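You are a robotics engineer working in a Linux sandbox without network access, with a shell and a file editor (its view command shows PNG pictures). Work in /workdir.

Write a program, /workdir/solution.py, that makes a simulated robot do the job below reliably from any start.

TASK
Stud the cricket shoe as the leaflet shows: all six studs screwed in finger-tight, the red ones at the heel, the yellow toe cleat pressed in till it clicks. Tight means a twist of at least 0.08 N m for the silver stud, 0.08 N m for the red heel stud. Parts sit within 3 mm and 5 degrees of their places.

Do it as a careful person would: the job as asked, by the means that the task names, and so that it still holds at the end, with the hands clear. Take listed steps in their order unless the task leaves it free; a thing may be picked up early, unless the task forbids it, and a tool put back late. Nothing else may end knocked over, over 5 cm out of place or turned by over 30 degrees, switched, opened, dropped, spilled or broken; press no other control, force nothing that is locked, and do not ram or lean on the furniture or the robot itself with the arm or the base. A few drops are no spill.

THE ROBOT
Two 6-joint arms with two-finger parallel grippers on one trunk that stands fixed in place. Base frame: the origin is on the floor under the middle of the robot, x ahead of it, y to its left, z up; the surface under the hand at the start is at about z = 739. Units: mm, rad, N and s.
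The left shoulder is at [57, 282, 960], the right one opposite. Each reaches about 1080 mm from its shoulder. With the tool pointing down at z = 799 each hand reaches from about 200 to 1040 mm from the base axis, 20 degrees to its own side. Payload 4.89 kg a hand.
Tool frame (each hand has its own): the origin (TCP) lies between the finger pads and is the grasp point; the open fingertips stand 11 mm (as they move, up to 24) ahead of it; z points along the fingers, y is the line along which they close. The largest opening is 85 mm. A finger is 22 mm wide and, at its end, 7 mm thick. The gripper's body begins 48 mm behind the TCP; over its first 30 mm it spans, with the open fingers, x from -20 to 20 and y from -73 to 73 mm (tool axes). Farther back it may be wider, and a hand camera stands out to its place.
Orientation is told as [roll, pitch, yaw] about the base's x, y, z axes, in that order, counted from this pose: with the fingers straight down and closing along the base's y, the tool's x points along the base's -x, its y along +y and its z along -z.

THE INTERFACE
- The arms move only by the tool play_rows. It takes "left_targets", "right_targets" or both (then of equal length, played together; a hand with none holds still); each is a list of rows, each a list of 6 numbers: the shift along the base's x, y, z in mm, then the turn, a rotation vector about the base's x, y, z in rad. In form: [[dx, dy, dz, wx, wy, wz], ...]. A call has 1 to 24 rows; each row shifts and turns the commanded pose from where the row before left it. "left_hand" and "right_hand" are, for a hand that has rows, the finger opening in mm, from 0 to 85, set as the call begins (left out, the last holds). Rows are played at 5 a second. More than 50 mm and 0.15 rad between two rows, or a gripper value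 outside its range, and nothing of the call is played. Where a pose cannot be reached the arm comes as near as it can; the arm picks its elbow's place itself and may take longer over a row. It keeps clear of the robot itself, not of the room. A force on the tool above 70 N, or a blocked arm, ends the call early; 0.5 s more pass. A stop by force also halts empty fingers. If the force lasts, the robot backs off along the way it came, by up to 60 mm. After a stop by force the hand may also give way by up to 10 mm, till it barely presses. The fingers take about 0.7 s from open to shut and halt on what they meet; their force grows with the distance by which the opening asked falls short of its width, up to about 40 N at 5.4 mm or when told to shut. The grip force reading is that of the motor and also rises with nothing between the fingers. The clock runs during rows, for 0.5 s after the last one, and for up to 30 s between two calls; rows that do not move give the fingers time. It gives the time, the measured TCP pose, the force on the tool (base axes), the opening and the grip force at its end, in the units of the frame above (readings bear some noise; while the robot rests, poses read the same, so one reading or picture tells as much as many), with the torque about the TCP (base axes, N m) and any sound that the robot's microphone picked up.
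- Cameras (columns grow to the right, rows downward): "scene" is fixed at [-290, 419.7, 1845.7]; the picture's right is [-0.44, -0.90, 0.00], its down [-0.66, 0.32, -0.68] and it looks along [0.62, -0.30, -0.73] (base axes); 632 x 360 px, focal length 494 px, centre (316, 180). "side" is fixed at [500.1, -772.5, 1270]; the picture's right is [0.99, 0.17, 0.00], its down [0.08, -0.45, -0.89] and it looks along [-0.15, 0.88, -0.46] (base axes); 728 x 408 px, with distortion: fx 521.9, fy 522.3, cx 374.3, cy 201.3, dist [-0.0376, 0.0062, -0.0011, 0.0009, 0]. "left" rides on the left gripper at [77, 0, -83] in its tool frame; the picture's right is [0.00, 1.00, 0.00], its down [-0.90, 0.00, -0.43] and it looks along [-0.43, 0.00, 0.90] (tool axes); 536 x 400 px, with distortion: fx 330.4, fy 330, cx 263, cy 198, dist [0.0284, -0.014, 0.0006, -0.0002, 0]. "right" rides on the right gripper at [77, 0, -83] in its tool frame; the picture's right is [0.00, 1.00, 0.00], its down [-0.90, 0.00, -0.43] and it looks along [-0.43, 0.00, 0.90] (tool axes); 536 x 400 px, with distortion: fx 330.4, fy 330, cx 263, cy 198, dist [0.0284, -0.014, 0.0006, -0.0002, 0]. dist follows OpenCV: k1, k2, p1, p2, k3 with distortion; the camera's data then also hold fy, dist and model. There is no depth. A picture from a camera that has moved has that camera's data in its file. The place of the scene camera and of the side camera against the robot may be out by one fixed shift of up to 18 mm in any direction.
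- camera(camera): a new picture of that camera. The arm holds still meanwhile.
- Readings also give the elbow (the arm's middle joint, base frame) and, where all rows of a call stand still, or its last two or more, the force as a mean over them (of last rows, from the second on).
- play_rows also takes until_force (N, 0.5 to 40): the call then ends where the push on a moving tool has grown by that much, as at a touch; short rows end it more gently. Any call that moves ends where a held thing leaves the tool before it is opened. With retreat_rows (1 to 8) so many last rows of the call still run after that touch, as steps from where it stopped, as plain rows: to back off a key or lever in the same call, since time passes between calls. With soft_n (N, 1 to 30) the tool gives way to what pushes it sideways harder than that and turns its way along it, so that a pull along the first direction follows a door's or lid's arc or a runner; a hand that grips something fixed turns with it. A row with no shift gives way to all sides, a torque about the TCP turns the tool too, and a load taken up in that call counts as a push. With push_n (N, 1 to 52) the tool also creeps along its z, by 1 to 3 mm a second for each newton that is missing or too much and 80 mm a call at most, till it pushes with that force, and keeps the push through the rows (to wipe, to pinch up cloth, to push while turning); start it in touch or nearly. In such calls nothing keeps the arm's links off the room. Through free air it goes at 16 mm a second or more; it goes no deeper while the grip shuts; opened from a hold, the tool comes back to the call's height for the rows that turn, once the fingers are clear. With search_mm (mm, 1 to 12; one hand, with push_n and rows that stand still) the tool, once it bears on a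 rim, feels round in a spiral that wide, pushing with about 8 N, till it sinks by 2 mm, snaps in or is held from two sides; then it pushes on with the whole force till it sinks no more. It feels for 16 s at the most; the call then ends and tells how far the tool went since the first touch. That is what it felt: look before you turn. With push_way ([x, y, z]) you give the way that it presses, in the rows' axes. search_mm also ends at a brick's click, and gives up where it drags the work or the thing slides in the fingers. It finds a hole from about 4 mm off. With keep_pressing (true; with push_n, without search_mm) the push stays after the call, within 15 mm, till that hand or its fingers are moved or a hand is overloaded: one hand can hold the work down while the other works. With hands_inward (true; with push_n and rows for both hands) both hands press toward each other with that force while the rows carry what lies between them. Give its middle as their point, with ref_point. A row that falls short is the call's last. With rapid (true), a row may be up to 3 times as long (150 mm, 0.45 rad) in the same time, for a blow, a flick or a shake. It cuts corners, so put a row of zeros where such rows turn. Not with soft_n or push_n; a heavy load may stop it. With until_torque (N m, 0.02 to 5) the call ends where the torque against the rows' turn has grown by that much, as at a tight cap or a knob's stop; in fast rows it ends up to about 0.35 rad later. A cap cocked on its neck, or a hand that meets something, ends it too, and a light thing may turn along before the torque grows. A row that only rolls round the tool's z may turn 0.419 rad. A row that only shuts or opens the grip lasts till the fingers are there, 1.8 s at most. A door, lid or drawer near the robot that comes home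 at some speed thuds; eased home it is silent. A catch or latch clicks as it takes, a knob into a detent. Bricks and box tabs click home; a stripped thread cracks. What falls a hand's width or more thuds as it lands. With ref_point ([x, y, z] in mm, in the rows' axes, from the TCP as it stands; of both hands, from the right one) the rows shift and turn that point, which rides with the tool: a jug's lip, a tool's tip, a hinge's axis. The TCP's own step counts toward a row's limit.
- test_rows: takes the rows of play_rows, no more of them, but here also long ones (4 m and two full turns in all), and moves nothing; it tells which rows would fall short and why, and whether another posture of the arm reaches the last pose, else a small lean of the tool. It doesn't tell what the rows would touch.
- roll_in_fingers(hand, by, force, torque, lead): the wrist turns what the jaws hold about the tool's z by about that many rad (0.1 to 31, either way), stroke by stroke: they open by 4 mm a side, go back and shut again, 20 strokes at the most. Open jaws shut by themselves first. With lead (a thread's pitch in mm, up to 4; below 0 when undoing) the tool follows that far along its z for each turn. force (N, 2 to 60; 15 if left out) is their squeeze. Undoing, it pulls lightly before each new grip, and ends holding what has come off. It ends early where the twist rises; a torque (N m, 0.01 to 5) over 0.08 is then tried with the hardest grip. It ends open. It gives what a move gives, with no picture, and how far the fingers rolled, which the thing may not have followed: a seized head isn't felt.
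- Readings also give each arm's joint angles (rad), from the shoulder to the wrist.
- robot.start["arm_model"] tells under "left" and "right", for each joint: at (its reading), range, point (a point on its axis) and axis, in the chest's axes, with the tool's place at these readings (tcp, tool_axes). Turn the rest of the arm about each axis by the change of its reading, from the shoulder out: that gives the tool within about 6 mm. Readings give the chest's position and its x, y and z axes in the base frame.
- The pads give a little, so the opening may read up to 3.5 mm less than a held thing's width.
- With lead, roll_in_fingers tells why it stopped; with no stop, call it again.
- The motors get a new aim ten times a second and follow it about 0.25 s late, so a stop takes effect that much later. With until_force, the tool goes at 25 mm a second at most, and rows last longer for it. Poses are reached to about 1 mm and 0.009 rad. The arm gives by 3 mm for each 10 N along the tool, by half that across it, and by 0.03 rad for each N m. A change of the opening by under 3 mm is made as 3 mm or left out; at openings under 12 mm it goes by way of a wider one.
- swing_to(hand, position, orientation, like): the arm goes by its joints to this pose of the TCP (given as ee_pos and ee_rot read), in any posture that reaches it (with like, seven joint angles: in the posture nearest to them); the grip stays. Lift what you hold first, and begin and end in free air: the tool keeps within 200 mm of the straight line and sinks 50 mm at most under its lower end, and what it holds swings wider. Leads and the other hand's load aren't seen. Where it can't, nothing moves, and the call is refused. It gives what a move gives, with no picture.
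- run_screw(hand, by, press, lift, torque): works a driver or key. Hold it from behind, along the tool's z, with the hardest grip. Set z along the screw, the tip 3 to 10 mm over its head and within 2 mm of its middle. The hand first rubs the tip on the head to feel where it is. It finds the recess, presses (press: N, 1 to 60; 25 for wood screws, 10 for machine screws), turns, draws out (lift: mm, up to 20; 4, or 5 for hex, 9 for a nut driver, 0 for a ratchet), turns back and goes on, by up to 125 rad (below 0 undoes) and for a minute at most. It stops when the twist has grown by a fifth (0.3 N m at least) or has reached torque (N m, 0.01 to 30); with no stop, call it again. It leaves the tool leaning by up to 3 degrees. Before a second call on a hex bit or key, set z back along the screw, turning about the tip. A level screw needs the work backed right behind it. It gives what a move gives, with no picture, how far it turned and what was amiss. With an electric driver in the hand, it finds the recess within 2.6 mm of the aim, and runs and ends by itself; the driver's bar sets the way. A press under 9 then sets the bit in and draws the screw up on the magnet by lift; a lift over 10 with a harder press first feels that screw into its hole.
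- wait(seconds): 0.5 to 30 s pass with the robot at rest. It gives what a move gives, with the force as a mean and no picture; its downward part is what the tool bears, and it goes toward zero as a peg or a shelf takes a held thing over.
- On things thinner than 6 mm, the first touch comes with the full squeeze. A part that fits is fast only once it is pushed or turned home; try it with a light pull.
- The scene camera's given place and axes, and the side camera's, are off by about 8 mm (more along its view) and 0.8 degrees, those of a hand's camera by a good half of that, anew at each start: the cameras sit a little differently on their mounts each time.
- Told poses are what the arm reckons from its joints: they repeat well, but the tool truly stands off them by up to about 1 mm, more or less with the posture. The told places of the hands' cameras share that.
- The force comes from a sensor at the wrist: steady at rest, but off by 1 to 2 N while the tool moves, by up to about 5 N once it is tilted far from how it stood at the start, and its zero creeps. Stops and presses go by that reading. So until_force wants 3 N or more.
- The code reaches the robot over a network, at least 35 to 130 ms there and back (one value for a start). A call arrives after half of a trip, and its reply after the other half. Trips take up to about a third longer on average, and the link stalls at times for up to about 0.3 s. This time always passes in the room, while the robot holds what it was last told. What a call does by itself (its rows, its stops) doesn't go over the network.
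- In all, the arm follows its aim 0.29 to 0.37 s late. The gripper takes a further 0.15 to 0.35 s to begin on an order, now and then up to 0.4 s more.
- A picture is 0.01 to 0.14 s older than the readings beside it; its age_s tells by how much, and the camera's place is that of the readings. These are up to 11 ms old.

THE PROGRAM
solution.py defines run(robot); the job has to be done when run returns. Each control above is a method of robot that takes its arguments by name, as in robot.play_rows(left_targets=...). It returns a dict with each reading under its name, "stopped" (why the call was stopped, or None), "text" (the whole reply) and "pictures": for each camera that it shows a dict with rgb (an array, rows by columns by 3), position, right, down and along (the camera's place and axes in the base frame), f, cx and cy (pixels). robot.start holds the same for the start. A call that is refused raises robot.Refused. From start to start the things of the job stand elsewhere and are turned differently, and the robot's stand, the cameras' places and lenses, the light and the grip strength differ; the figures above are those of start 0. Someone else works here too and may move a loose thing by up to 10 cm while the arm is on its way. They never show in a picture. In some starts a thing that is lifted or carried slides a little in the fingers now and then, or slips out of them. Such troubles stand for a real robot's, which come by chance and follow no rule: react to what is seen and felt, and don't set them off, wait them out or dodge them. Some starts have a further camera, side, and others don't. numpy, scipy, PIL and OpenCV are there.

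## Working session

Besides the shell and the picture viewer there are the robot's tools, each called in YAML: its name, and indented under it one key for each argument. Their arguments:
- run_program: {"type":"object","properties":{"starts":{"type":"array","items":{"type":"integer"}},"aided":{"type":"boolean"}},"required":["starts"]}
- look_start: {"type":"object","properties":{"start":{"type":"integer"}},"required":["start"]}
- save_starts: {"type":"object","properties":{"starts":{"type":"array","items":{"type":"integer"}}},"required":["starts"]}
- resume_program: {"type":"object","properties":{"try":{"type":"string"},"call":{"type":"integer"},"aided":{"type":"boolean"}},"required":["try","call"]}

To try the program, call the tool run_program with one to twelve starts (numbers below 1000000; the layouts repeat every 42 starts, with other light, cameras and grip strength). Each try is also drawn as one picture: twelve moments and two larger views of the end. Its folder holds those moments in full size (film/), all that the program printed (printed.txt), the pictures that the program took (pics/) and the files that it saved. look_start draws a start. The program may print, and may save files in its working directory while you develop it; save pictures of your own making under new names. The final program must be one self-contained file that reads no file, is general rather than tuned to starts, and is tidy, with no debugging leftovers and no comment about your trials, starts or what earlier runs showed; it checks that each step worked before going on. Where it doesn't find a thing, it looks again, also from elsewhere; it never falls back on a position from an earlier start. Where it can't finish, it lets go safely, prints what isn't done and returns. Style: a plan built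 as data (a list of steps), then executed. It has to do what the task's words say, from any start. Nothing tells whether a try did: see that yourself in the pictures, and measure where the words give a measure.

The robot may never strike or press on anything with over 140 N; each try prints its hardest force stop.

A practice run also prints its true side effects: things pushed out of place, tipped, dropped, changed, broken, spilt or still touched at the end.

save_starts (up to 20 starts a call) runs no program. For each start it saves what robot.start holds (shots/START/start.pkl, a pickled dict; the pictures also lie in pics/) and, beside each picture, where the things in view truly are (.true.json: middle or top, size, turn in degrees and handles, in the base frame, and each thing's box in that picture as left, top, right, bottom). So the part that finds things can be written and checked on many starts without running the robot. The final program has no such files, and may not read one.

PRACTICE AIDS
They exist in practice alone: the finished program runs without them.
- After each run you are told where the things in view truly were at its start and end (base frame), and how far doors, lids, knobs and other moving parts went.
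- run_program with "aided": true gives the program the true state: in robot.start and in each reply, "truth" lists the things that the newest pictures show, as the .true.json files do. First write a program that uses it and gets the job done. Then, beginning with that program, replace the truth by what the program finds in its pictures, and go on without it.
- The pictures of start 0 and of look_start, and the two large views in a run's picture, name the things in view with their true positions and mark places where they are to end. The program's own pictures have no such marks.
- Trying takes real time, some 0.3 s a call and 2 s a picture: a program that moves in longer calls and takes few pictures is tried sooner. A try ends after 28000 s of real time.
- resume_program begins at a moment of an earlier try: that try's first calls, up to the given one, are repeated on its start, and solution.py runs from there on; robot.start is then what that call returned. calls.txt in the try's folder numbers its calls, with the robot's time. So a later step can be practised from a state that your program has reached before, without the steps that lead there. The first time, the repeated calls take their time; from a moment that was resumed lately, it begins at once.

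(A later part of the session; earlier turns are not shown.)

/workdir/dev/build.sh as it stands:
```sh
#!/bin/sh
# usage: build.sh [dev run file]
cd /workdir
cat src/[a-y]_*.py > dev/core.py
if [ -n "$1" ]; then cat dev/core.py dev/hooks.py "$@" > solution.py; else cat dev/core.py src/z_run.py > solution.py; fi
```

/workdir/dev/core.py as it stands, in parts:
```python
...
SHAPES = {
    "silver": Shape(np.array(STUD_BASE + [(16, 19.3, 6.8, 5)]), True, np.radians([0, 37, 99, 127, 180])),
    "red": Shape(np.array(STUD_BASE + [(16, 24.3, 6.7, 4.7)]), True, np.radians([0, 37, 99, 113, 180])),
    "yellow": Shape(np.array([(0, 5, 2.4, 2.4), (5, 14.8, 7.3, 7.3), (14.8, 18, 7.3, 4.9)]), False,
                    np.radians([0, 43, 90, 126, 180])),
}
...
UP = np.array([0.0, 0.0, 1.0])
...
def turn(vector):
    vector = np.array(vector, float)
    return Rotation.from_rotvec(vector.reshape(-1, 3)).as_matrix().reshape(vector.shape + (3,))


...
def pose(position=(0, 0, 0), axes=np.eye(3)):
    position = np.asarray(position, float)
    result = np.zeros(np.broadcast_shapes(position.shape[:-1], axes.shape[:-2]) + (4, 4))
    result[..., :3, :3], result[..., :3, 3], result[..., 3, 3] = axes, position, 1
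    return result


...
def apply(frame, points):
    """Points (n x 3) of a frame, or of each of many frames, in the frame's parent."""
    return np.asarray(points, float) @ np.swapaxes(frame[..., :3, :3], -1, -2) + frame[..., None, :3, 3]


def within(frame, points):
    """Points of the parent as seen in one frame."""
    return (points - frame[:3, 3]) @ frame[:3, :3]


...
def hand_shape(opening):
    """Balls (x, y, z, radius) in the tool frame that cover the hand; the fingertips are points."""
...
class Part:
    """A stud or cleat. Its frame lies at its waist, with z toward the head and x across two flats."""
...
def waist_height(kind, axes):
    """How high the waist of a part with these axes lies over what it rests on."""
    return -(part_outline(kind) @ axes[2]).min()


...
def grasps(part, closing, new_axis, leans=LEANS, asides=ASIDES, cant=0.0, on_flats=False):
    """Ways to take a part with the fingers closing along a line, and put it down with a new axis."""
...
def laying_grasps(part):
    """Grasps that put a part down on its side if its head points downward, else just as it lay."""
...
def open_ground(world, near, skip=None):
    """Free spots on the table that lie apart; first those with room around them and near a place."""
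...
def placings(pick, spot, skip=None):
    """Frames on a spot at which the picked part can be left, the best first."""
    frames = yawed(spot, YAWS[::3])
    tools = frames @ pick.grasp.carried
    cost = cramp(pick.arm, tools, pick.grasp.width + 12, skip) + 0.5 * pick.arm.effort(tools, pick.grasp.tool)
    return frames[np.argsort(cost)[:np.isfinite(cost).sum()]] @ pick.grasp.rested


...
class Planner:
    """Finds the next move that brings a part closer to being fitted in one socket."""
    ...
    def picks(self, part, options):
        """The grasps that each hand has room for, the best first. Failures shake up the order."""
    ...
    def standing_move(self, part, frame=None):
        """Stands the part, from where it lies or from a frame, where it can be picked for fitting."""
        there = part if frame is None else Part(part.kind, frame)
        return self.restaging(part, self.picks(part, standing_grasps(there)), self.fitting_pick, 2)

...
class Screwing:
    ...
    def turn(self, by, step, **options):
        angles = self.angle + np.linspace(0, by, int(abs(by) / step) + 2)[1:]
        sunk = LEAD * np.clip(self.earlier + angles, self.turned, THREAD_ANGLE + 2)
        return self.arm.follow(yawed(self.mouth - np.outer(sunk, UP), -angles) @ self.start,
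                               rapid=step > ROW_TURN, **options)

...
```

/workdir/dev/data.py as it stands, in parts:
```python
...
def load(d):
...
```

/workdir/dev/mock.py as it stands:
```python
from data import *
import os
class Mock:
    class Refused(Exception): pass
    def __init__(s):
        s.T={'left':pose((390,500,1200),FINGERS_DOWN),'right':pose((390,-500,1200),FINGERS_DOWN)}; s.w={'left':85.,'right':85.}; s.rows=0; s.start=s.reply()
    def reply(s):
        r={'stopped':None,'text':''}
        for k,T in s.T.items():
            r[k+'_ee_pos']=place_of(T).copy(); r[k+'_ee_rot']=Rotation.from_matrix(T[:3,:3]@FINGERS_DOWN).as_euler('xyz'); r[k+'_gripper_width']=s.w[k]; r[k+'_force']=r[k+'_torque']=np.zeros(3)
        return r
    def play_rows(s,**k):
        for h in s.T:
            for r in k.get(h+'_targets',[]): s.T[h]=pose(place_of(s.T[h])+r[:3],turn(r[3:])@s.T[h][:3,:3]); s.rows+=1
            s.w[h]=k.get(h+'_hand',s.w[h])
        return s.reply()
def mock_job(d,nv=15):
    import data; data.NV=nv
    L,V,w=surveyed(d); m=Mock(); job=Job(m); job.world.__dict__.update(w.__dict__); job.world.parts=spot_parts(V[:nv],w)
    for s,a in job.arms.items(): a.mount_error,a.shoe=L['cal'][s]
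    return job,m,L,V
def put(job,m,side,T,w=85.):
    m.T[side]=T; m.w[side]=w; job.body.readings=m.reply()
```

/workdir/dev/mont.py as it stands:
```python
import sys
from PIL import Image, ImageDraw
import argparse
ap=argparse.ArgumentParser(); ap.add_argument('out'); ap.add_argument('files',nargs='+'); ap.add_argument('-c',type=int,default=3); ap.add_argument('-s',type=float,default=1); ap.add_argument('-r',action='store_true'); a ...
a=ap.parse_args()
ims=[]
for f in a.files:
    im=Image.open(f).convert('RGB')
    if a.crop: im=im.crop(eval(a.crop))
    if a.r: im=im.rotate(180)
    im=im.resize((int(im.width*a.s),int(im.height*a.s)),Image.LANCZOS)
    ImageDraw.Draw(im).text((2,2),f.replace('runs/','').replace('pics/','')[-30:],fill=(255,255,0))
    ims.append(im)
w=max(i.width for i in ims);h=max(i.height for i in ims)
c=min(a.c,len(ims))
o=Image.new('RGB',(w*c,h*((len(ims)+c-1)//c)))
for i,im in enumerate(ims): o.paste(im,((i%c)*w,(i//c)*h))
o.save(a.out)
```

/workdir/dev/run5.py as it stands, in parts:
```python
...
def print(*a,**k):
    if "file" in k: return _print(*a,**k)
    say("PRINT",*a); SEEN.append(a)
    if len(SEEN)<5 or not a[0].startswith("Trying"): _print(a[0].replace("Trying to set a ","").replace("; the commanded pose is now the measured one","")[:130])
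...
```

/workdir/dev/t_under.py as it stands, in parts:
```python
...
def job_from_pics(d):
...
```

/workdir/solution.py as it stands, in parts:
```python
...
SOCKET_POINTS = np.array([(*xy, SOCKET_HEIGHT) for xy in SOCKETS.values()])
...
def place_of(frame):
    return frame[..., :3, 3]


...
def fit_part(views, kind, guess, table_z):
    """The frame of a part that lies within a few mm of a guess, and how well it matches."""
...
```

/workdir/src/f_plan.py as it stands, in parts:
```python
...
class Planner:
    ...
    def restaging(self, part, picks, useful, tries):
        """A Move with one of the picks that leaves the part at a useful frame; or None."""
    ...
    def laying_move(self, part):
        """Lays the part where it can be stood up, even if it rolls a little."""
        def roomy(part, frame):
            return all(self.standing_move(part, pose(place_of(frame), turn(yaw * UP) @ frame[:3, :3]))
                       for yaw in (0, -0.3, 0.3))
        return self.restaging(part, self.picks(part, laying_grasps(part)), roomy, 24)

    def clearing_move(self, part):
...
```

```bash
cd /workdir/dev && cat > t_lay2.py <<'E'
from data import *
for kind in SHAPES:
  for tilt in SHAPES[kind].resting_tilts[3:]:
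    ax=turn((0,tilt,0))@turn((0,0,np.pi/2)); p=Part(kind,pose(UP*waist_height(kind,ax),ax)); lying=SHAPES[kind].resting_tilts[2]; out=[]
    for line in (np.array([0,1.,0]),np.array([0,-1.,0])):
      for sign in(1,-1):
        for g in grasps(p,line,turn(sign*lying*line)@UP):
            h=hand_shape(g.width+12); h=h[h[:,3]>0]
            r=[(apply(T,h[:,:3])[:,2]-1.12*h[:,3]).min() for T in(g.tool,g.carried)]
            out.append((round(np.degrees(g.lean)),'%.0f/%.0f c%.0f'%(*r,g.cost)))
    print(kind,round(np.degrees(tilt)),' '.join('%d:%s;'%o for o in sorted(set(out)))[:900])
E
python t_lay2.py
```

```text
silver 127 -46:34/15 c-3; -42:34/23 c-3; -38:35/28 c-3; -35:35/29 c-3; -32:34/30 c-3; -28:34/29 c-4; -24:34/30 c-4; -21:34/31 c-4; -18:15/34 c-3; -18:34/32 c-4; -14:23/34 c-3; -14:33/33 c-4; -10:28/34 c-3; -10:32/33 c-4; -7:29/35 c-3; -7:31/34 c-4; -4:30/34 c-3; -4:30/34 c-4; 0:29/34 c-4; 4:30/34 c-3; 4:30/34 c-4; 7:29/35 c-3; 7:31/34 c-4; 10:28/34 c-3; 10:32/33 c-4; 14:26/34 c-3; 14:33/33 c-4; 18:25/34 c-3; 18:34/32 c-4; 21:23/33 c-3; 21:34/31 c-4; 24:21/33 c-2; 24:34/30 c-4; 28:16/32 c-2; 28:34/29 c-4; 32:34/30 c-3; 32:9/31 c-1; 35:35/29 c-3; 38:35/28 c-3; 42:34/26 c-3; 46:34/25 c-3; 49:33/23 c-3; 53:33/21 c-2; 56:32/16 c-2; 60:31/9 c-1;
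silver 180 -46:26/11 c-1; -42:24/20 c-1; -38:23/25 c-1; -35:21/26 c-1; -32:19/27 c-1; -28:18/28 c-1; -24:12/29 c-1; 35:10/26 c-1; 38:19/25 c-1; 42:24/23 c-1; 46:26/22 c-1; 49:27/20 c-1; 53:28/18 c-1; 56:28/13 c-1; 60:29/6 c-1;
red 113 -46:31/15 c-3; -42:32/23 c-3; -38:33/28 c-3; -35:33/29 c-3; -32:15/30 c-3; -32:34/30 c-3; -28:23/31 c-3; -28:33/29 c-4; -24:28/32 c-3; -24:34/30 c-4; -21:29/33 c-3; -21:34/31 c-4; -18:30/33 c-4; -18:34/32 c-4; -14:29/33 c-4; -14:34/33 c-4; -10:30/33 c-4; -10:34/33 c-4; -7:31/34 c-4; -7:34/34 c-4; -4:32/34 c-4; -4:34/34 c-4; 0:33/34 c-4; 4:32/34 c-4; 4:34/34 c-4; 7:31/34 c-4; 7:34/34 c-4; 10:30/33 c-4; 10:34/33 c-4; 14:29/33 c-4; 14:34/33 c-4; 18:30/33 c-4; 18:34/32 c-4; 21:29/33 c-3; 21:34/31 c-4; 24:28/32 c-3; 24:34/30 c-4; 28:26/31 c-3; 28:33/29 c-4; 32:25/30 c-3; 32:34/30 c-3; 35:23/29 c-2; 35:33/29 c-3; 38:21/28 c-2; 38:33/28 c-3; 42:16/26 c-1; 42:32/26 c-3; 46:31/25 c-3; 46:9/25 c-1; 49:30/23 c-2; 53:28/21 c-2; 56:27/16 c-1; 60:25/9 c-1;
red 180 -46:27/13 c-2; -42:26/21 c-2; -38:24/26 c-3; -35:23/27 c-3; -32:21/28 c-2; -28:20/29 c-2; -24:14/30 c-2; 35:12/27 c-3; 38:20/26 c-3; 42:26/25 c-2; 46:27/23 c-2; 49:29/22 c-2; 53:30/20 c-2; 56:31/16 c-2; 60:33/9 c-2;
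yellow 126 -46:33/13 c-2; -42:33/21 c-2; -38:33/26 c-3; -35:33/27 c-3; -32:32/29 c-3; -28:32/27 c-3; -24:32/28 c-3; -21:31/29 c-3; -18:30/30 c-4; -14:29/31 c-4; -10:11/33 c-2; -10:28/31 c-3; -7:20/33 c-3; -7:27/32 c-3; -4:26/32 c-3; -4:29/32 c-3; 0:28/32 c-3; 4:26/32 c-3; 4:29/32 c-3; 7:25/33 c-3; 7:27/32 c-3; 10:23/33 c-2; 10:28/31 c-3; 14:21/32 c-2; 14:29/31 c-4; 18:19/32 c-2; 18:30/30 c-4; 21:13/31 c-1; 21:31/29 c-3; 24:32/28 c-3; 28:32/27 c-3; 32:32/29 c-3; 35:33/27 c-3; 38:33/26 c-3; 42:33/25 c-2; 46:33/23 c-2; 49:33/21 c-2; 53:33/19 c-2; 56:32/15 c-1; 60:31/7 c-1;
yellow 180 -38:18/24 c2; -35:15/25 c2; -32:8/27 c2; 53:25/18 c2; 56:26/13 c2; 60:27/6 c2;
```

```bash
cd /workdir/dev && cat > t_lay.py <<'E'
from t_under import *
job,m,V=job_from_pics('/workdir/runs/048_start892247'); w=job.world
pl=Planner(w,list(job.arms.values()),'toe','yellow')
p=Part('yellow',pose(apply(w.shoe,[(-104,-120,6.5)])[0],turn((np.pi,0,0)))); w.parts=[p]
P=pl.picks(p,laying_grasps(p)); spots=list(open_ground(w,p.centre,p)); print(len(spots))
for arm in pl.arms:
  for lean in(56,-35):
    k=[k for k in P if k.arm is arm and round(np.degrees(k.grasp.lean))==lean][:1]
    if not k: continue
    k=k[0]; print(arm.side,lean,'head dir',k.grasp.rested[:3,2],'tool z',k.grasp.carried[:3,2])
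    for s in spots:
        F=placings(k,s,p); pl.patience=1e9
        print('  ',within(w.shoe,s)[:2],[(round(np.degrees(np.arctan2(f[1,2],f[0,2]))),int(bool(pl.standing_move(p,f)))) for f in F])
E
time python t_lay.py | cut -c1-220
```

```text
25
left 56 head dir [-1. -0.  0.] tool z [-0.83 -0.   -0.56]
   [-105. -120.] []
   [-150. -120.] [(75, 0)]
   [ -60. -105.] []
   [-195. -120.] [(75, 0)]
   [ -15. -105.] []
   [-225.  -90.] [(60, 0)]
   [  30. -120.] []
   [-240. -135.] [(90, 0), (75, 0)]
   [-195. -165.] [(90, 1), (45, 0)]
   [  60. -150.] []
   [ 210. -120.] []
   [-270. -165.] [(60, 0), (90, 0), (45, 0), (75, 0)]
   [ 165. -150.] [(-90, 0)]
   [-225. -195.] [(105, 1)]
   [  90. -180.] []
   [ 135. -180.] []
   [ 210. -165.] []
   [ 60. -90.] []
   [-300. -195.] [(75, 0), (90, 0), (105, 0), (60, 0)]
   [  45. -195.] []
   [240. -90.] []
   [ 180. -195.] [(-105, 0)]
   [-180. -210.] []
   [ 255. -135.] []
   [ 240. -195.] []
right 56 head dir [-1. -0.  0.] tool z [-0.83 -0.   -0.56]
   [-105. -120.] [(-60, 0)]
   [-150. -120.] [(-45, 0)]
   [ -60. -105.] [(-75, 0), (-60, 0)]
   [-195. -120.] []
   [ -15. -105.] [(-75, 0)]
   [-225.  -90.] []
   [  30. -120.] [(-75, 0), (-90, 1)]
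   [-240. -135.] [(90, 0)]
   [-195. -165.] []
   [  60. -150.] [(-90, 0)]
   [ 210. -120.] [(-90, 0)]
   [-270. -165.] [(90, 0)]
   [ 165. -150.] [(-75, 0), (-90, 0)]
   [-225. -195.] [(105, 1)]
   [  90. -180.] [(-60, 0), (-105, 0)]
   [ 135. -180.] [(-105, 0), (-75, 0), (-90, 0)]
   [ 210. -165.] [(-90, 0), (-105, 0)]
   [ 60. -90.] [(-75, 0)]
   [-300. -195.] [(105, 0)]
   [  45. -195.] [(-75, 0)]
   [240. -90.] []
   [ 180. -195.] [(-105, 0), (-90, 0)]
   [-180. -210.] []
   [ 255. -135.] [(-90, 0)]
   [ 240. -195.] [(-105, 0)]
right -35 head dir [1. 0. 0.] tool z [ 0.57 -0.   -0.82]
   [-105. -120.] [(-15, 0), (-30, 0), (-45, 0), (-60, 0), (-75, 0), (0, 0), (-90, 0), (-105, 1)]
   [-150. -120.] [(30, 0), (15, 0), (-15, 0), (-30, 0), (0, 0), (-45, 0), (-60, 0), (-75, 0)]
   [ -60. -105.] [(-15, 0), (-30, 0), (-45, 0), (-60, 0), (-75, 0)]
   [-195. -120.] [(15, 0), (30, 0), (60, 0), (45, 0), (-15, 0), (0, 0), (75, 0), (-30, 0), (-45, 0)]
   [ -15. -105.] [(-30, 0), (-45, 0), (-60, 0), (-75, 0)]
   [-225.  -90.] [(15, 1), (30, 0), (45, 0), (0, 1), (60, 0)]
   [  30. -120.] [(-45, 0), (-60, 0), (-75, 0)]
   [-240. -135.] [(75, 0), (30, 0), (60, 0), (45, 0), (90, 0), (15, 0), (-15, 0), (-30, 0), (0, 0)]
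   [-195. -165.] [(90, 1), (105, 1), (75, 0), (60, 0), (-165, 0), (45, 0), (-45, 0), (-75, 1), (120, 1), (-180, 0), (-60, 1), (-90, 1)]
   [  60. -150.] [(-60, 0), (-75, 0), (-90, 0), (-105, 0)]
   [ 210. -120.] [(-165, 0), (-105, 0)]
   [-270. -165.] [(90, 0), (75, 0), (60, 0), (45, 0), (105, 0)]
   [ 165. -150.] [(-90, 0), (-105, 0)]
   [-225. -195.] [(105, 1), (120, 0), (90, 1), (75, 1), (165, 0), (60, 0), (135, 0), (-165, 0), (-180, 0), (-90, 1)]
   [  90. -180.] [(-75, 0), (-90, 0), (-105, 0), (-120, 0), (150, 0)]
   [ 135. -180.] [(-90, 0), (-105, 0), (-120, 0)]
   [ 210. -165.] [(-120, 0), (-165, 0)]
   [ 60. -90.] [(-45, 0), (-60, 0)]
   [-300. -195.] [(90, 0), (75, 0), (105, 0), (60, 0)]
   [  45. -195.] [(-90, 0), (-75, 0), (-105, 0), (-120, 0), (135, 0)]
   [240. -90.] [(-90, 0), (-150, 0), (-165, 0)]
   [ 180. -195.] [(-120, 0), (-135, 0)]
   [-180. -210.] [(-165, 0), (105, 1), (-180, 0), (120, 1), (135, 0), (-90, 1), (-105, 1), (-75, 1)]
   [ 255. -135.] [(-120, 0)]
   [ 240. -195.] [(-135, 0)]
real	0m16.677s
user	0m16.160s
sys	0m0.503s
```

```bash
cd /workdir && python - <<'E'
def sub(path, old, new):
    s = open(path).read(); assert s.count(old) == 1, (path, old); open(path, "w").write(s.replace(old, new))
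sub("src/f_plan.py", '''        return self.restaging(part, self.picks(part, laying_grasps(part)), roomy, 24)
''', '''
        picks = self.picks(part, laying_grasps(part))
        upright_first = sorted(picks, key=lambda pick: abs(pick.grasp.lean))
        return self.restaging(part, picks, roomy, 24) or self.restaging(part, upright_first, roomy, 24)
''')
E
sh dev/build.sh; python dev/lint.py solution.py; cd dev; cat > t_lay.py <<'E'
from t_under import *
job,m,V=job_from_pics('/workdir/runs/048_start892247'); w=job.world
pl=Planner(w,list(job.arms.values()),'toe','yellow')
for xy in((-83,-148),(-104,-120),(225,-120),(180,-134)):
    p=Part('yellow',pose(apply(w.shoe,[(*xy,6.5)])[0],turn((np.pi,0,0)))); w.parts=[p]
    t=time.time(); pl.patience=1500; mv=pl.laying_move(p); print(xy,mv and (mv.pick.arm.side,round(np.degrees(mv.pick.grasp.lean)),within(w.shoe,place_of(mv.frame))),pl.patience,round(time.time()-t,1))
n=bad=0
for f in sorted(glob.glob('/workdir/sets/*.pkl')):
    for s in pickle.load(open(f,'rb')):
        if s['kind']=='yellow' and s['match']>0.24:
            fr,mt=fit_part(s['views'],'yellow',s['guess'],s['shoe'][2,3]); t=np.degrees(Part('',fr).tilt); n+=1
            true=s['truth']['tilt'] if s['truth'] else s['tilt']
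            if abs(t-true)>12: bad+=1; print(s['d'],s['n'],round(t),true,s['tilt'],round(mt,2))
print(n,bad)
for d,vs,f,tz in pickle.load(open('/tmp/cleats.pkl','rb'))[-2:]:
    print([round(np.degrees(Part('',fit_part(vs,'yellow',place_of(f)+e,tz+dz)[0]).tilt)) for e,dz in(((0,0,0),0),((1,-1,0),-1.5),((-2,1,-2),-.8),((.4,.3,1),1))])
E
time python t_lay.py
```

```text
def run
long lines []
(-83, -148) None 852 17.5
(-104, -120) ('right', -35, array([-195.  , -165.  ,    7.23])) 950 16.7
(225, -120) ('right', -35, array([-195.  , -165.  ,    7.23])) 1243 6.1
(180, -134) ('right', -35, array([-195. , -165. ,    7.3])) 993 11.8
158 0
[178, 177, 178, 177]
[176, 176, 176, 176]
real	8m13.928s
user	7m43.597s
sys	0m3.628s
```

```bash
cd /workdir && sh dev/build.sh && python dev/lint.py solution.py && cp solution.py dev/final_v8.py && diff dev/final_v7.py solution.py
```

```text
def run
long lines []
1117,1118c1117,1120
<     unrest = np.abs(SHAPES[kind].resting_tilts - Part(kind, pose(axes=axes)).tilt).min()
<     return 1 - 0.07 * ramp(unrest, 0.06, 0.2) - 0.15 * ramp(abs(height - waist_height(kind, axes)), 1.2, 3)
---
>     tilt = Part(kind, pose(axes=axes)).tilt
>     unrest = np.abs(SHAPES[kind].resting_tilts - tilt).min()
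>     weight = 1.07 if kind == "yellow" and tilt > 2.9 else 1     # a cleat's stem hardly shows against its body
>     return weight - 0.07 * ramp(unrest, 0.06, 0.2) - 0.15 * ramp(abs(height - waist_height(kind, axes)), 1.2, 3)
1388c1390,1393
<         return self.restaging(part, self.picks(part, laying_grasps(part)), roomy, 24)
---
> 
>         picks = self.picks(part, laying_grasps(part))
>         upright_first = sorted(picks, key=lambda pick: abs(pick.grasp.lean))
>         return self.restaging(part, picks, roomy, 24) or self.restaging(part, upright_first, roomy, 24)
1535d1539
<         arm.body.sounds = ""
1551,1552c1555,1556
<     def finish(self):
<         """Pushes straight down on the cleat with the shut fingertips, harder and harder till it clicks."""
---
>     def press(self, free):
>         """Pushes straight down, harder and harder till the cleat clicks."""
1554,1558d1557
<         touch = fingertips_on(self.mouth + UP * (SHAPES["yellow"].pieces[-1, 1] - WAIST + SEATED), arm.aim[:3, :3])
<         arm.grip(0)
<         arm.travel(backed(touch))
<         free = arm.reading("force")
<         arm.come_down(touch, beyond=3)
1563,1564c1562,1574
<                 break
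<         arm.glide(shifted(touch, UP), 2.5)
---
>                 return
> 
>     def finish(self):
>         """Presses with the shut fingertips, if they feel that the stem is in; tells whether it clicked."""
>         arm = self.arm
>         home = fingertips_on(self.mouth + UP * (SHAPES["yellow"].pieces[-1, 1] - WAIST + SEATED), arm.aim[:3, :3])
>         arm.grip(0)
>         arm.travel(backed(home))
>         free = arm.reading("force")
>         arm.come_down(home, beyond=3)
>         if -1.5 < arm.tool[2, 3] - home[2, 3] < 3.3:
>             self.press(free)
>             arm.glide(shifted(home, UP), 2.5)
1567,1568c1577
<         if not self.clicked:
<             raise Trouble("the cleat did not click")
---
>         return self.clicked
1799a1809
>         self.body.sounds = ""
1856c1866
<     def fasten(self):
---
>     def tighten(self):
1858a1869,1876
>     def press_home(self, kind, socket):
>         """A cleat that does not click counts as loose again, and the next try sets it in anew."""
>         if socket not in self.world.fitted:
>             self.set_in(kind, socket)
>         if not self.fastening.finish():
>             self.world.parts.append(self.world.fitted.pop(socket))
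>             raise Trouble("the cleat did not click")
> 
1888c1906,1909
<         thing, fasten = ("stud", "tighten") if SHAPES[kind].threaded else ("cleat", "press home")
---
>         if SHAPES[kind].threaded:
>             thing, fasten = "stud", Step(f"tighten the {socket} stud", Job.tighten, (), 3)
>         else:
>             thing, fasten = "cleat", Step(f"press home the {socket} cleat", Job.press_home, (kind, socket), 15)
1890c1911
<                  Step(f"{fasten} the {socket} {thing}", Job.fasten, (), 3),
---
>                  fasten,
```

run_program:
  starts: [783159,397853,907820,505951,963820,853985,905839,813704,685787,160414,618240,943651]

```text
start 783159: the program ran to its end; ended at 1360 s after 614 calls; force stops 0; side effects: none; picture: runs/050_start783159/film.png
truly, at the start (base frame, mm): silver stud middle [447.0, 134.0, 745.0], turned -1.0 degrees; silver stud middle [434.0, -29.0, 744.0], turned 111.0 degrees; silver stud middle [330.0, -126.0, 744.0], turned 102.0 degrees; silver stud middle [389.0, -287.0, 745.0], turned 118.0 degrees; red heel stud middle [377.0, 30.0, 743.0], turned -41.0 degrees; red heel stud middle [467.0, -166.0, 743.0], turned -173.0 degrees; yellow toe cleat middle [384.0, -24.0, 743.0], turned 77.0 degrees; black riser middle [504.0, -346.0, 757.0], turned -82.0 degrees; dark side brush middle [627.0, -372.0, 752.0], turned -86.0 degrees; orange nozzle middle [428.0, 280.0, 780.0], turned -88.0 degrees; long air duct middle [594.0, 363.0, 796.0], turned -83.0 degrees; short air duct middle [600.0, 293.0, 769.0], turned -83.0 degrees; orange nozzle middle [467.0, 359.0, 780.0], turned -88.0 degrees; orange clamp knob middle [416.0, -363.0, 744.0], turned -86.0 degrees; long stud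 block middle [401.0, -159.0, 745.0], turned -85.0 degrees
truly, at the end (base frame, mm): silver stud middle [587.0, -46.0, 912.0], turned -150.0 degrees; silver stud middle [532.0, -98.0, 912.0], turned 146.0 degrees; silver stud middle [586.0, -94.0, 912.0], turned 20.0 degrees; silver stud middle [526.0, -51.0, 912.0], turned -34.0 degrees; red heel stud middle [524.0, 67.0, 914.0], turned -84.0 degrees; red heel stud middle [570.0, 70.0, 914.0], turned 152.0 degrees; yellow toe cleat middle [561.0, -139.0, 911.0], turned -97.0 degrees; charcoal filter middle [357.0, 575.0, 761.0], turned -82.0 degrees; flat tread brush middle [436.0, -492.0, 756.0], turned -88.0 degrees
The shoe is studded.

start 397853: the program ran to its end; ended at 1445 s after 640 calls; force stops 0; side effects: none; picture: runs/050_start397853/film.png
truly, at the start (base frame, mm): silver stud middle [283.0, 287.0, 742.0], turned 31.0 degrees; silver stud middle [300.0, 110.0, 742.0], turned 55.0 degrees; silver stud middle [292.0, -5.0, 742.0], turned -31.0 degrees; silver stud middle [303.0, -104.0, 742.0], turned -78.0 degrees; red heel stud middle [302.0, 214.0, 741.0], turned 7.0 degrees; red heel stud middle [421.0, -59.0, 741.0], turned 68.0 degrees; yellow toe cleat middle [270.0, 156.0, 740.0], turned 173.0 degrees; boot warmer leaflet middle [742.0, 621.0, 865.0], turned -88.0 degrees; long air duct middle [550.0, 443.0, 793.0], turned -85.0 degrees; boot warmer base middle [488.0, 611.0, 761.0], turned -88.0 degrees; orange nozzle middle [423.0, 444.0, 777.0], turned -90.0 degrees; short air duct middle [553.0, 373.0, 766.0], turned -85.0 degrees; orange nozzle middle [381.0, 367.0, 777.0], turned -90.0 degrees; long stud block middle [355.0, -55.0, 742.0],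 turned -88.0 degrees
truly, at the end (base frame, mm): silver stud middle [528.0, 35.0, 909.0], turned 92.0 degrees; silver stud middle [471.0, -15.0, 909.0], turned -32.0 degrees; silver stud middle [525.0, -13.0, 909.0], turned 90.0 degrees; silver stud middle [467.0, 33.0, 909.0], turned 30.0 degrees; red heel stud middle [469.0, 150.0, 912.0], turned -138.0 degrees; red heel stud middle [515.0, 152.0, 912.0], turned -15.0 degrees; yellow toe cleat middle [499.0, -57.0, 909.0], turned 113.0 degrees; orange nozzle middle [423.0, 444.0, 777.0], turned -90.0 degrees; orange nozzle middle [381.0, 367.0, 777.0], turned -90.0 degrees; long air duct middle [550.0, 443.0, 793.0], turned -85.0 degrees
Trying to set a red stud in the near heel socket: the fingers missed the red part.
Trying to set a red stud in the near heel socket: no red part is where one was seen.
The shoe is studded.

start 907820: the program ran to its end; ended at 1524 s after 688 calls; force stops 0; side effects: none; picture: runs/050_start907820/film.png
truly, at the start (base frame, mm): silver stud middle [384.0, 79.0, 757.0], turned 74.0 degrees; silver stud middle [442.0, -166.0, 757.0], turned -112.0 degrees; silver stud middle [287.0, -241.0, 756.0], turned -167.0 degrees; silver stud middle [403.0, -306.0, 757.0], turned -64.0 degrees; red heel stud middle [443.0, -16.0, 755.0], turned -121.0 degrees; red heel stud middle [426.0, -252.0, 755.0], turned -148.0 degrees; yellow toe cleat middle [301.0, -104.0, 755.0], turned 166.0 degrees; long air duct middle [600.0, 242.0, 808.0], turned -89.0 degrees; orange nozzle middle [426.0, 178.0, 792.0], turned -94.0 degrees; orange nozzle middle [473.0, 252.0, 792.0], turned -94.0 degrees; short air duct middle [598.0, 172.0, 781.0], turned -89.0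 degrees; stud leaflet middle [741.0, -199.0, 880.0], turned -79.0 degrees; black riser middle [432.0, -453.0, 769.0], turned -88.0 degrees; long stud block middle [329.0, -253.0, 757.0], turned -79.0 degrees; boot warmer base middle [551.0, 414.0, 776.0], turned -92.0 degrees; short stud block middle [410.0, -33.0, 757.0], turned -85.0 degrees
truly, at the end (base frame, mm): silver stud middle [547.0, -163.0, 924.0], turned 140.0 degrees; silver stud middle [486.0, -161.0, 924.0], turned -46.0 degrees; silver stud middle [487.0, -209.0, 924.0], turned -165.0 degrees; silver stud middle [541.0, -211.0, 924.0], turned 17.0 degrees; red heel stud middle [497.0, -45.0, 926.0], turned 145.0 degrees; red heel stud middle [543.0, -46.0, 926.0], turned 147.0 degrees; yellow toe cleat middle [511.0, -253.0, 923.0], turned 120.0 degrees; black riser middle [432.0, -453.0, 769.0], turned -88.0 degrees; flat tread brush middle [347.0, -590.0, 768.0], turned -94.0 degrees; orange clamp knob middle [341.0, -460.0, 756.0], turned -92.0 degrees
Trying to set a red stud in the near heel socket: the red part is not seen in front of the fingers.
The shoe is studded.

start 505951: the program ran to its end; ended at 1391 s after 616 calls; force stops 0; side effects: none; picture: runs/050_start505951/film.png
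truly, at the start (base frame, mm): silver stud middle [475.0, 79.0, 747.0], turned 157.0 degrees; silver stud middle [310.0, -72.0, 747.0], turned 55.0 degrees; silver stud middle [373.0, -225.0, 747.0], turned -111.0 degrees; silver stud middle [478.0, -223.0, 747.0], turned 180.0 degrees; red heel stud middle [330.0, 35.0, 745.0], turned 20.0 degrees; red heel stud middle [320.0, -199.0, 745.0], turned 29.0 degrees; yellow toe cleat middle [429.0, -6.0, 745.0], turned 122.0 degrees; black riser middle [465.0, -409.0, 759.0], turned -85.0 degrees; long air duct middle [593.0, 294.0, 798.0], turned -86.0 degrees; dark side brush middle [586.0, -441.0, 753.0], turned -89.0 degrees; long stud block middle [408.0, -248.0, 746.0], turned -85.0 degrees; orange nozzle middle [423.0, 220.0, 781.0], turned -91.0 degrees; orange nozzle middle [466.0, 296.0, 781.0], turned -91.0 degrees; orange clamp knob middle [375.0, -421.0, 746.0], turned -89.0 degrees; short air duct middle [595.0, 224.0, 770.0], turned -86.0 degrees; flat tread brush middle [389.0, -551.0, 757.0], turned -91.0 degrees
truly, at the end (base frame, mm): silver stud middle [503.0, -115.0, 914.0], turned -100.0 degrees; silver stud middle [564.0, -114.0, 914.0], turned -96.0 degrees; silver stud middle [506.0, -163.0, 914.0], turned 76.0 degrees; silver stud middle [560.0, -162.0, 914.0], turned -100.0 degrees; red heel stud middle [507.0, 2.0, 916.0], turned 89.0 degrees; red heel stud middle [553.0, 3.0, 916.0], turned -27.0 degrees; yellow toe cleat middle [533.0, -205.0, 913.0], turned 125.0 degrees; charcoal filter middle [367.0, 519.0, 762.0], turned -85.0 degrees; flat tread brush middle [389.0, -551.0, 757.0], turned -91.0 degrees
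The shoe is studded.

start 963820: the program ran to its end; ended at 1332 s after 609 calls; force stops 0; side effects: none; picture: runs/050_start963820/film.png
truly, at the start (base frame, mm): silver stud middle [338.0, 259.0, 746.0], turned -113.0 degrees; silver stud middle [287.0, -21.0, 746.0], turned 66.0 degrees; silver stud middle [270.0, -74.0, 746.0], turned -16.0 degrees; silver stud middle [401.0, -141.0, 746.0], turned 66.0 degrees; red heel stud middle [381.0, 131.0, 744.0], turned -99.0 degrees; red heel stud middle [276.0, -112.0, 744.0], turned 59.0 degrees; yellow toe cleat middle [243.0, 110.0, 744.0], turned -175.0 degrees; long air duct middle [529.0, 410.0, 797.0], turned -84.0 degrees; stud leaflet middle [668.0, 31.0, 869.0], turned -99.0 degrees; orange nozzle middle [402.0, 409.0, 780.0], turned -89.0 degrees; orange nozzle middle [361.0, 332.0, 780.0], turned -89.0 degrees; short air duct middle [533.0, 340.0, 769.0], turned -84.0 degrees; long stud block middle [339.0, -90.0, 745.0], turned -87.0 degrees; boot warmer base middle [466.0, 577.0, 764.0], turned -87.0 degrees
truly, at the end (base frame, mm): silver stud middle [508.0, -46.0, 913.0], turned 27.0 degrees; silver stud middle [454.0, -49.0, 913.0], turned -158.0 degrees; silver stud middle [449.0, -1.0, 913.0], turned 28.0 degrees; silver stud middle [510.0, 2.0, 913.0], turned -90.0 degrees; red heel stud middle [451.0, 116.0, 915.0], turned -24.0 degrees; red heel stud middle [497.0, 118.0, 915.0], turned 160.0 degrees; yellow toe cleat middle [482.0, -91.0, 912.0], turned 160.0 degrees; orange nozzle middle [402.0, 409.0, 780.0], turned -89.0 degrees; long air duct middle [529.0, 410.0, 797.0], turned -84.0 degrees; boot warmer base middle [466.0, 577.0, 764.0], turned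 -87.0 degrees
Trying to set a red stud in the far heel socket: no red part is where one was seen.
The shoe is studded.

start 853985: the program ran to its end; ended at 1517 s after 666 calls; force stops 0; side effects: none; picture: runs/050_start853985/film.png
truly, at the start (base frame, mm): silver stud middle [382.0, 9.0, 756.0], turned -86.0 degrees; silver stud middle [325.0, -309.0, 755.0], turned 40.0 degrees; silver stud middle [273.0, -231.0, 756.0], turned 108.0 degrees; silver stud middle [293.0, -328.0, 756.0], turned -109.0 degrees; red heel stud middle [336.0, -149.0, 754.0], turned 9.0 degrees; red heel stud middle [245.0, -276.0, 754.0], turned 82.0 degrees; yellow toe cleat middle [373.0, -113.0, 754.0], turned -77.0 degrees; black riser middle [395.0, -473.0, 768.0], turned -88.0 degrees; dark side brush middle [513.0, -512.0, 762.0], turned -92.0 degrees; long stud block middle [418.0, -343.0, 755.0], turned -63.0 degrees; orange clamp knob middle [304.0, -480.0, 755.0], turned -92.0 degrees; orange nozzle middle [389.0, 158.0, 790.0], turned -94.0 degrees; flat tread brush middle [310.0, -610.0, 766.0], turned -94.0 degrees; short air duct middle [561.0, 152.0, 779.0], turned -89.0 degrees; long air duct middle [563.0, 222.0, 807.0], turned -89.0 degrees; orange nozzle middle [437.0, 231.0, 790.0], turned -94.0 degrees
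truly, at the end (base frame, mm): silver stud middle [510.0, -184.0, 923.0], turned 17.0 degrees; silver stud middle [450.0, -230.0, 923.0], turned 128.0 degrees; silver stud middle [504.0, -232.0, 923.0], turned 135.0 degrees; silver stud middle [450.0, -182.0, 923.0], turned 135.0 degrees; red heel stud middle [461.0, -65.0, 925.0], turned -37.0 degrees; red heel stud middle [507.0, -67.0, 925.0], turned -95.0 degrees; yellow toe cleat middle [474.0, -274.0, 922.0], turned 13.0 degrees; charcoal filter middle [351.0, 459.0, 771.0], turned -88.0 degrees; black riser middle [395.0, -473.0, 768.0], turned -88.0 degrees
Trying to set a silver stud in the far front socket: no silver part is where one was seen.
The shoe is studded.

start 905839: the program ran to its end; ended at 2284 s after 1206 calls; force stops 0; side effects: none; picture: runs/050_start905839/film.png
truly, at the start (base frame, mm): silver stud middle [810.0, 147.0, 756.0], turned 21.0 degrees; silver stud middle [836.0, -114.0, 756.0], turned -156.0 degrees; silver stud middle [960.0, -84.0, 756.0], turned 166.0 degrees; silver stud middle [929.0, -208.0, 756.0], turned -86.0 degrees; red heel stud middle [738.0, -3.0, 754.0], turned -133.0 degrees; red heel stud middle [978.0, -137.0, 754.0], turned -173.0 degrees; yellow toe cleat middle [863.0, 60.0, 754.0], turned 103.0 degrees; orange nozzle middle [642.0, 333.0, 790.0], turned -52.0 degrees; orange nozzle middle [656.0, 247.0, 790.0], turned -52.0 degrees; filter hood middle [504.0, 354.0, 757.0], turned -50.0 degrees; charcoal filter middle [427.0, 446.0, 771.0], turned -46.0 degrees; long air duct middle [743.0, 410.0, 807.0], turned -47.0 degrees; boot warmer base middle [592.0, 505.0, 774.0], turned -50.0 degrees
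truly, at the end (base frame, mm): silver stud middle [960.0, -2.0, 923.0], turned 85.0 degrees; silver stud middle [1001.0, 33.0, 923.0], turned -143.0 degrees; silver stud middle [974.0, 73.0, 923.0], turned 131.0 degrees; silver stud middle [928.0, 34.0, 923.0], turned -94.0 degrees; red heel stud middle [858.0, 128.0, 925.0], turned 109.0 degrees; red heel stud middle [893.0, 158.0, 925.0], turned -110.0 degrees; yellow toe cleat middle [1007.0, -18.0, 922.0], turned -133.0 degrees; charcoal filter middle [427.0, 446.0, 771.0], turned -46.0 degrees
The shoe is studded.

start 813704: the program ran to its end; ended at 1523 s after 689 calls; force stops 0; side effects: none; picture: runs/050_start813704/film.png
truly, at the start (base frame, mm): silver stud middle [353.0, 152.0, 750.0], turned 2.0 degrees; silver stud middle [462.0, -84.0, 750.0], turned 61.0 degrees; silver stud middle [447.0, -164.0, 750.0], turned 122.0 degrees; silver stud middle [449.0, -245.0, 750.0], turned 56.0 degrees; red heel stud middle [417.0, 54.0, 748.0], turned -89.0 degrees; red heel stud middle [402.0, -179.0, 748.0], turned -117.0 degrees; yellow toe cleat middle [445.0, 0.0, 748.0], turned 136.0 degrees; long air duct middle [559.0, 340.0, 801.0], turned -81.0 degrees; boot warmer leaflet middle [737.0, 531.0, 873.0], turned -84.0 degrees; short air duct middle [566.0, 270.0, 773.0], turned -81.0 degrees; orange nozzle middle [432.0, 331.0, 784.0], turned -86.0 degrees; boot warmer base middle [485.0, 502.0, 768.0], turned -84.0 degrees; orange nozzle middle [396.0, 251.0, 784.0], turned -86.0 degrees; stud leaflet middle [788.0, 51.0, 873.0], turned -93.0 degrees
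truly, at the end (base frame, mm): silver stud middle [566.0, -118.0, 917.0], turned 24.0 degrees; silver stud middle [505.0, -76.0, 917.0], turned -155.0 degrees; silver stud middle [565.0, -69.0, 917.0], turned -94.0 degrees; silver stud middle [512.0, -124.0, 917.0], turned -101.0 degrees; red heel stud middle [544.0, 46.0, 919.0], turned 35.0 degrees; red heel stud middle [499.0, 41.0, 919.0], turned 33.0 degrees; yellow toe cleat middle [543.0, -163.0, 916.0], turned -124.0 degrees; boot warmer base middle [485.0, 502.0, 768.0], turned -84.0 degrees; flat tread brush middle [428.0, -520.0, 760.0], turned -86.0 degrees
Trying to set a silver stud in the far ball socket: the fingers missed the silver part.
Trying to set a silver stud in the near front socket: no silver part is where one was seen.
The shoe is studded.

start 685787: the program ran to its end; ended at 1316 s after 580 calls; force stops 0; side effects: none; picture: runs/050_start685787/film.png
truly, at the start (base frame, mm): silver stud middle [368.0, 133.0, 743.0], turned 157.0 degrees; silver stud middle [304.0, -75.0, 743.0], turned 161.0 degrees; silver stud middle [341.0, -128.0, 743.0], turned 176.0 degrees; silver stud middle [326.0, -339.0, 743.0], turned 36.0 degrees; red heel stud middle [339.0, 28.0, 741.0], turned -163.0 degrees; red heel stud middle [435.0, -206.0, 741.0], turned -108.0 degrees; yellow toe cleat middle [441.0, 3.0, 741.0], turned 11.0 degrees; orange nozzle middle [455.0, 227.0, 777.0], turned -97.0 degrees; long air duct middle [632.0, 281.0, 794.0], turned -92.0 degrees; orange nozzle middle [507.0, 298.0, 777.0], turned -97.0 degrees; short air duct middle [626.0, 211.0, 766.0], turned -92.0 degrees; short stud block middle [394.0, 41.0, 742.0], turned -95.0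 degrees; long stud block middle [361.0, -238.0, 742.0], turned -93.0 degrees; black riser middle [424.0, -403.0, 755.0], turned -91.0 degrees; filter hood middle [423.0, 410.0, 744.0], turned -95.0 degrees; boot warmer base middle [593.0, 455.0, 761.0], turned -95.0 degrees
truly, at the end (base frame, mm): silver stud middle [547.0, -168.0, 910.0], turned -40.0 degrees; silver stud middle [556.0, -121.0, 910.0], turned -37.0 degrees; silver stud middle [496.0, -115.0, 910.0], turned 20.0 degrees; silver stud middle [493.0, -163.0, 910.0], turned 78.0 degrees; red heel stud middle [513.0, 0.0, 912.0], turned -151.0 degrees; red heel stud middle [559.0, -4.0, 912.0], turned -90.0 degrees; yellow toe cleat middle [515.0, -209.0, 909.0], turned 161.0 degrees; charcoal filter middle [434.0, 530.0, 758.0], turned -91.0 degrees
The shoe is studded.

start 160414: the program ran to its end; ended at 2022 s after 903 calls; force stops 0; side effects: none; picture: runs/050_start160414/film.png
truly, at the start (base frame, mm): silver stud middle [282.0, 209.0, 745.0], turned 152.0 degrees; silver stud middle [260.0, -65.0, 745.0], turned 5.0 degrees; silver stud middle [373.0, -131.0, 745.0], turned -98.0 degrees; silver stud middle [253.0, -233.0, 745.0], turned -8.0 degrees; red heel stud middle [303.0, 85.0, 743.0], turned -19.0 degrees; red heel stud middle [267.0, -171.0, 743.0], turned -62.0 degrees; yellow toe cleat middle [382.0, 44.0, 743.0], turned 96.0 degrees; long air duct middle [570.0, 346.0, 796.0], turned -90.0 degrees; orange nozzle middle [395.0, 285.0, 779.0], turned -95.0 degrees; short air duct middle [567.0, 276.0, 768.0], turned -90.0 degrees; orange nozzle middle [444.0, 358.0, 779.0], turned -95.0 degrees; dark side brush middle [509.0, -386.0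, 751.0], turned -93.0 degrees; stud leaflet middle [771.0, 27.0, 868.0], turned -95.0 degrees; black riser middle [391.0, -346.0, 757.0], turned -89.0 degrees; short stud block middle [342.0, 97.0, 744.0], turned -93.0 degrees; long stud block middle [331.0, -132.0, 744.0], turned -93.0 degrees
truly, at the end (base frame, mm): silver stud middle [511.0, -58.0, 912.0], turned -96.0 degrees; silver stud middle [450.0, -55.0, 912.0], turned -158.0 degrees; silver stud middle [450.0, -103.0, 912.0], turned 18.0 degrees; silver stud middle [504.0, -106.0, 912.0], turned -161.0 degrees; red heel stud middle [463.0, 61.0, 914.0], turned -147.0 degrees; red heel stud middle [509.0, 59.0, 914.0], turned -145.0 degrees; yellow toe cleat middle [473.0, -147.0, 911.0], turned -70.0 degrees; orange nozzle middle [444.0, 358.0, 779.0], turned -95.0 degrees; charcoal filter middle [362.0, 587.0, 760.0], turned -89.0 degrees
Trying to set a red stud in the far heel socket: no red part is where one was seen.
Trying to set a red stud in the far heel socket: the left hand was stopped: stopped in row 21 (left hand): the held thing left the tool; the commanded pose is now the measured one.
Trying to set a red stud in the far heel socket: no red part is where one was seen.
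Trying to set a red stud in the far heel socket: the left hand was stopped: stopped in row 12 (left hand): the held thing left the tool; the commanded pose is now the measured one.
Trying to set a red stud in the near heel socket: the left hand was stopped: stopped in row 17 (left hand): the held thing left the tool; the commanded pose is now the measured one.
Trying to set a yellow cleat in the toe socket: the right hand was stopped: stopped in row 6 (right hand): the held thing left the tool; the commanded pose is now the measured one.
The shoe is studded.

start 618240: the program ran to its end; ended at 1598 s after 718 calls; force stops 0; side effects: none; picture: runs/050_start618240/film.png
truly, at the start (base frame, mm): silver stud middle [314.0, 106.0, 754.0], turned 20.0 degrees; silver stud middle [422.0, -49.0, 754.0], turned -107.0 degrees; silver stud middle [331.0, -182.0, 754.0], turned -40.0 degrees; silver stud middle [449.0, -242.0, 754.0], turned 22.0 degrees; red heel stud middle [434.0, 59.0, 752.0], turned -39.0 degrees; red heel stud middle [456.0, -185.0, 752.0], turned 73.0 degrees; yellow toe cleat middle [451.0, 18.0, 752.0], turned -40.0 degrees; long stud block middle [391.0, -161.0, 753.0], turned -85.0 degrees; black riser middle [478.0, -365.0, 766.0], turned -81.0 degrees; long air duct middle [565.0, 345.0, 805.0], turned -82.0 degrees; orange nozzle middle [399.0, 261.0, 788.0], turned -87.0 degrees; dark side brush middle [601.0, -390.0, 760.0], turned -85.0 degrees; short air duct middle [571.0, 275.0, 777.0], turned -82.0 degrees; orange nozzle middle [438.0, 340.0, 788.0], turned -87.0 degrees; stud leaflet middle [770.0, 27.0, 877.0], turned -72.0 degrees; orange clamp knob middle [390.0, -382.0, 753.0], turned -85.0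 degrees
truly, at the end (base frame, mm): silver stud middle [559.0, -112.0, 920.0], turned 143.0 degrees; silver stud middle [505.0, -117.0, 920.0], turned 81.0 degrees; silver stud middle [560.0, -64.0, 920.0], turned 87.0 degrees; silver stud middle [499.0, -69.0, 920.0], turned 143.0 degrees; red heel stud middle [496.0, 48.0, 923.0], turned 32.0 degrees; red heel stud middle [542.0, 52.0, 923.0], turned -88.0 degrees; yellow toe cleat middle [534.0, -157.0, 920.0], turned -67.0 degrees; flat tread brush middle [410.0, -511.0, 764.0], turned -87.0 degrees; charcoal filter middle [326.0, 556.0, 769.0], turned -81.0 degrees; boot warmer base middle [496.0, 510.0, 772.0], turned -85.0 degrees; orange nozzle middle [438.0, 340.0, 788.0], turned -87.0 degrees
Trying to set a silver stud in the near front socket: the fingers missed the silver part.
Trying to set a silver stud in the near front socket: no silver part is where one was seen.
The shoe is studded.

start 943651: the program ran to its end; ended at 1330 s after 625 calls; force stops 0; side effects: none; picture: runs/050_start943651/film.png
truly, at the start (base frame, mm): silver stud middle [630.0, 95.0, 744.0], turned 21.0 degrees; silver stud middle [704.0, -20.0, 744.0], turned -144.0 degrees; silver stud middle [621.0, -107.0, 744.0], turned -163.0 degrees; silver stud middle [695.0, -269.0, 744.0], turned 13.0 degrees; red heel stud middle [644.0, 62.0, 742.0], turned 85.0 degrees; red heel stud middle [740.0, -190.0, 742.0], turned -157.0 degrees; yellow toe cleat middle [780.0, 14.0, 741.0], turned 113.0 degrees
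truly, at the end (base frame, mm): silver stud middle [801.0, -126.0, 910.0], turned -107.0 degrees; silver stud middle [855.0, -131.0, 910.0], turned -51.0 degrees; silver stud middle [865.0, -84.0, 910.0], turned 12.0 degrees; silver stud middle [804.0, -78.0, 910.0], turned 116.0 degrees; red heel stud middle [822.0, 38.0, 913.0], turned -79.0 degrees; red heel stud middle [868.0, 33.0, 913.0], turned -116.0 degrees; yellow toe cleat middle [823.0, -171.0, 910.0], turned -124.0 degrees
The shoe is studded.
```

```bash
cd /workdir && python - <<'E'
import numpy as np, itertools, solution as S
R={783159:[(587,-46,912),(532,-98,912),(586,-94,912),(526,-51,912),(524,67,914),(570,70,914),(561,-139,911)],
397853:[(528,35,909),(471,-15,909),(525,-13,909),(467,33,909),(469,150,912),(515,152,912),(499,-57,909)],
907820:[(547,-163,924),(486,-161,924),(487,-209,924),(541,-211,924),(497,-45,926),(543,-46,926),(511,-253,923)],
505951:[(503,-115,914),(564,-114,914),(506,-163,914),(560,-162,914),(507,2,916),(553,3,916),(533,-205,913)],
963820:[(508,-46,913),(454,-49,913),(449,-1,913),(510,2,913),(451,116,915),(497,118,915),(482,-91,912)],
853985:[(510,-184,923),(450,-230,923),(504,-232,923),(450,-182,923),(461,-65,925),(507,-67,925),(474,-274,922)],
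905839:[(960,-2,923),(1001,33,923),(974,73,923),(928,34,923),(858,128,925),(893,158,925),(1007,-18,922)],
813704:[(566,-118,917),(505,-76,917),(565,-69,917),(512,-124,917),(544,46,919),(499,41,919),(543,-163,916)],
685787:[(547,-168,910),(556,-121,910),(496,-115,910),(493,-163,910),(513,0,912),(559,-4,912),(515,-209,909)],
160414:[(511,-58,912),(450,-55,912),(450,-103,912),(504,-106,912),(463,61,914),(509,59,914),(473,-147,911)],
618240:[(559,-112,920),(505,-117,920),(560,-64,920),(499,-69,920),(496,48,923),(542,52,923),(534,-157,920)],
943651:[(801,-126,910),(855,-131,910),(865,-84,910),(804,-78,910),(822,38,913),(868,33,913),(823,-171,910)]}
M=S.SOCKET_POINTS[:,:2]@(1,1j); M-=M.mean()
for k,v in R.items():
    v=np.array(v,float); p=v[:,:2]@(1,1j); p-=p.mean(); r=p[6]/M[6]
    idx=abs(p[:,None]-M*r/abs(r)).argmin(1); r=(p*M[idx].conj()).sum()
    print(k,idx,'worst %.1f mm'%abs(p-M[idx]*r/abs(r)).max(),v[:,2]-v[0,2])
E
python dev/mont.py /tmp/m.png $(for d in runs/050_*; do ls $d/pics/*.png | sort -t/ -k4 -n | tail -1; done) -c 4 -s 0.8; cmp solution.py dev/final_v8.py && cmp solution.py runs/050_start783159/solution.py && echo same; grep -n "open(\|pickle\|truth\|sleep" solution.py; grep -c "held thing left" runs/050_*/printed.txt | grep -v ":0"; grep -c "missed" runs/050_*/printed.txt | grep -v ":0"; grep -lc "where one was seen\|not seen in front" runs/050_*/printed.txt | wc -l
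```

```text
783159 [1 2 3 0 4 5 6] worst 0.6 mm [ 0.  0.  0.  0.  2.  2. -1.]
397853 [1 2 3 0 4 5 6] worst 0.3 mm [0. 0. 0. 0. 3. 3. 0.]
907820 [1 0 2 3 4 5 6] worst 0.4 mm [ 0.  0.  0.  0.  2.  2. -1.]
505951 [0 1 2 3 4 5 6] worst 0.4 mm [ 0.  0.  0.  0.  2.  2. -1.]
963820 [3 2 0 1 4 5 6] worst 0.6 mm [ 0.  0.  0.  0.  2.  2. -1.]
853985 [1 2 3 0 4 5 6] worst 0.6 mm [ 0.  0.  0.  0.  2.  2. -1.]
905839 [2 3 1 0 4 5 6] worst 0.5 mm [ 0.  0.  0.  0.  2.  2. -1.]
813704 [3 0 1 2 5 4 6] worst 0.6 mm [ 0.  0.  0.  0.  2.  2. -1.]
685787 [3 1 0 2 4 5 6] worst 0.6 mm [ 0.  0.  0.  0.  2.  2. -1.]
160414 [1 0 2 3 4 5 6] worst 0.5 mm [ 0.  0.  0.  0.  2.  2. -1.]
618240 [3 2 1 0 4 5 6] worst 0.5 mm [0. 0. 0. 0. 3. 3. 0.]
943651 [2 3 1 0 4 5 6] worst 0.4 mm [0. 0. 0. 0. 3. 3. 0.]
same
runs/050_start160414/printed.txt:4
runs/050_start397853/printed.txt:1
runs/050_start618240/printed.txt:1
runs/050_start813704/printed.txt:1
7
```

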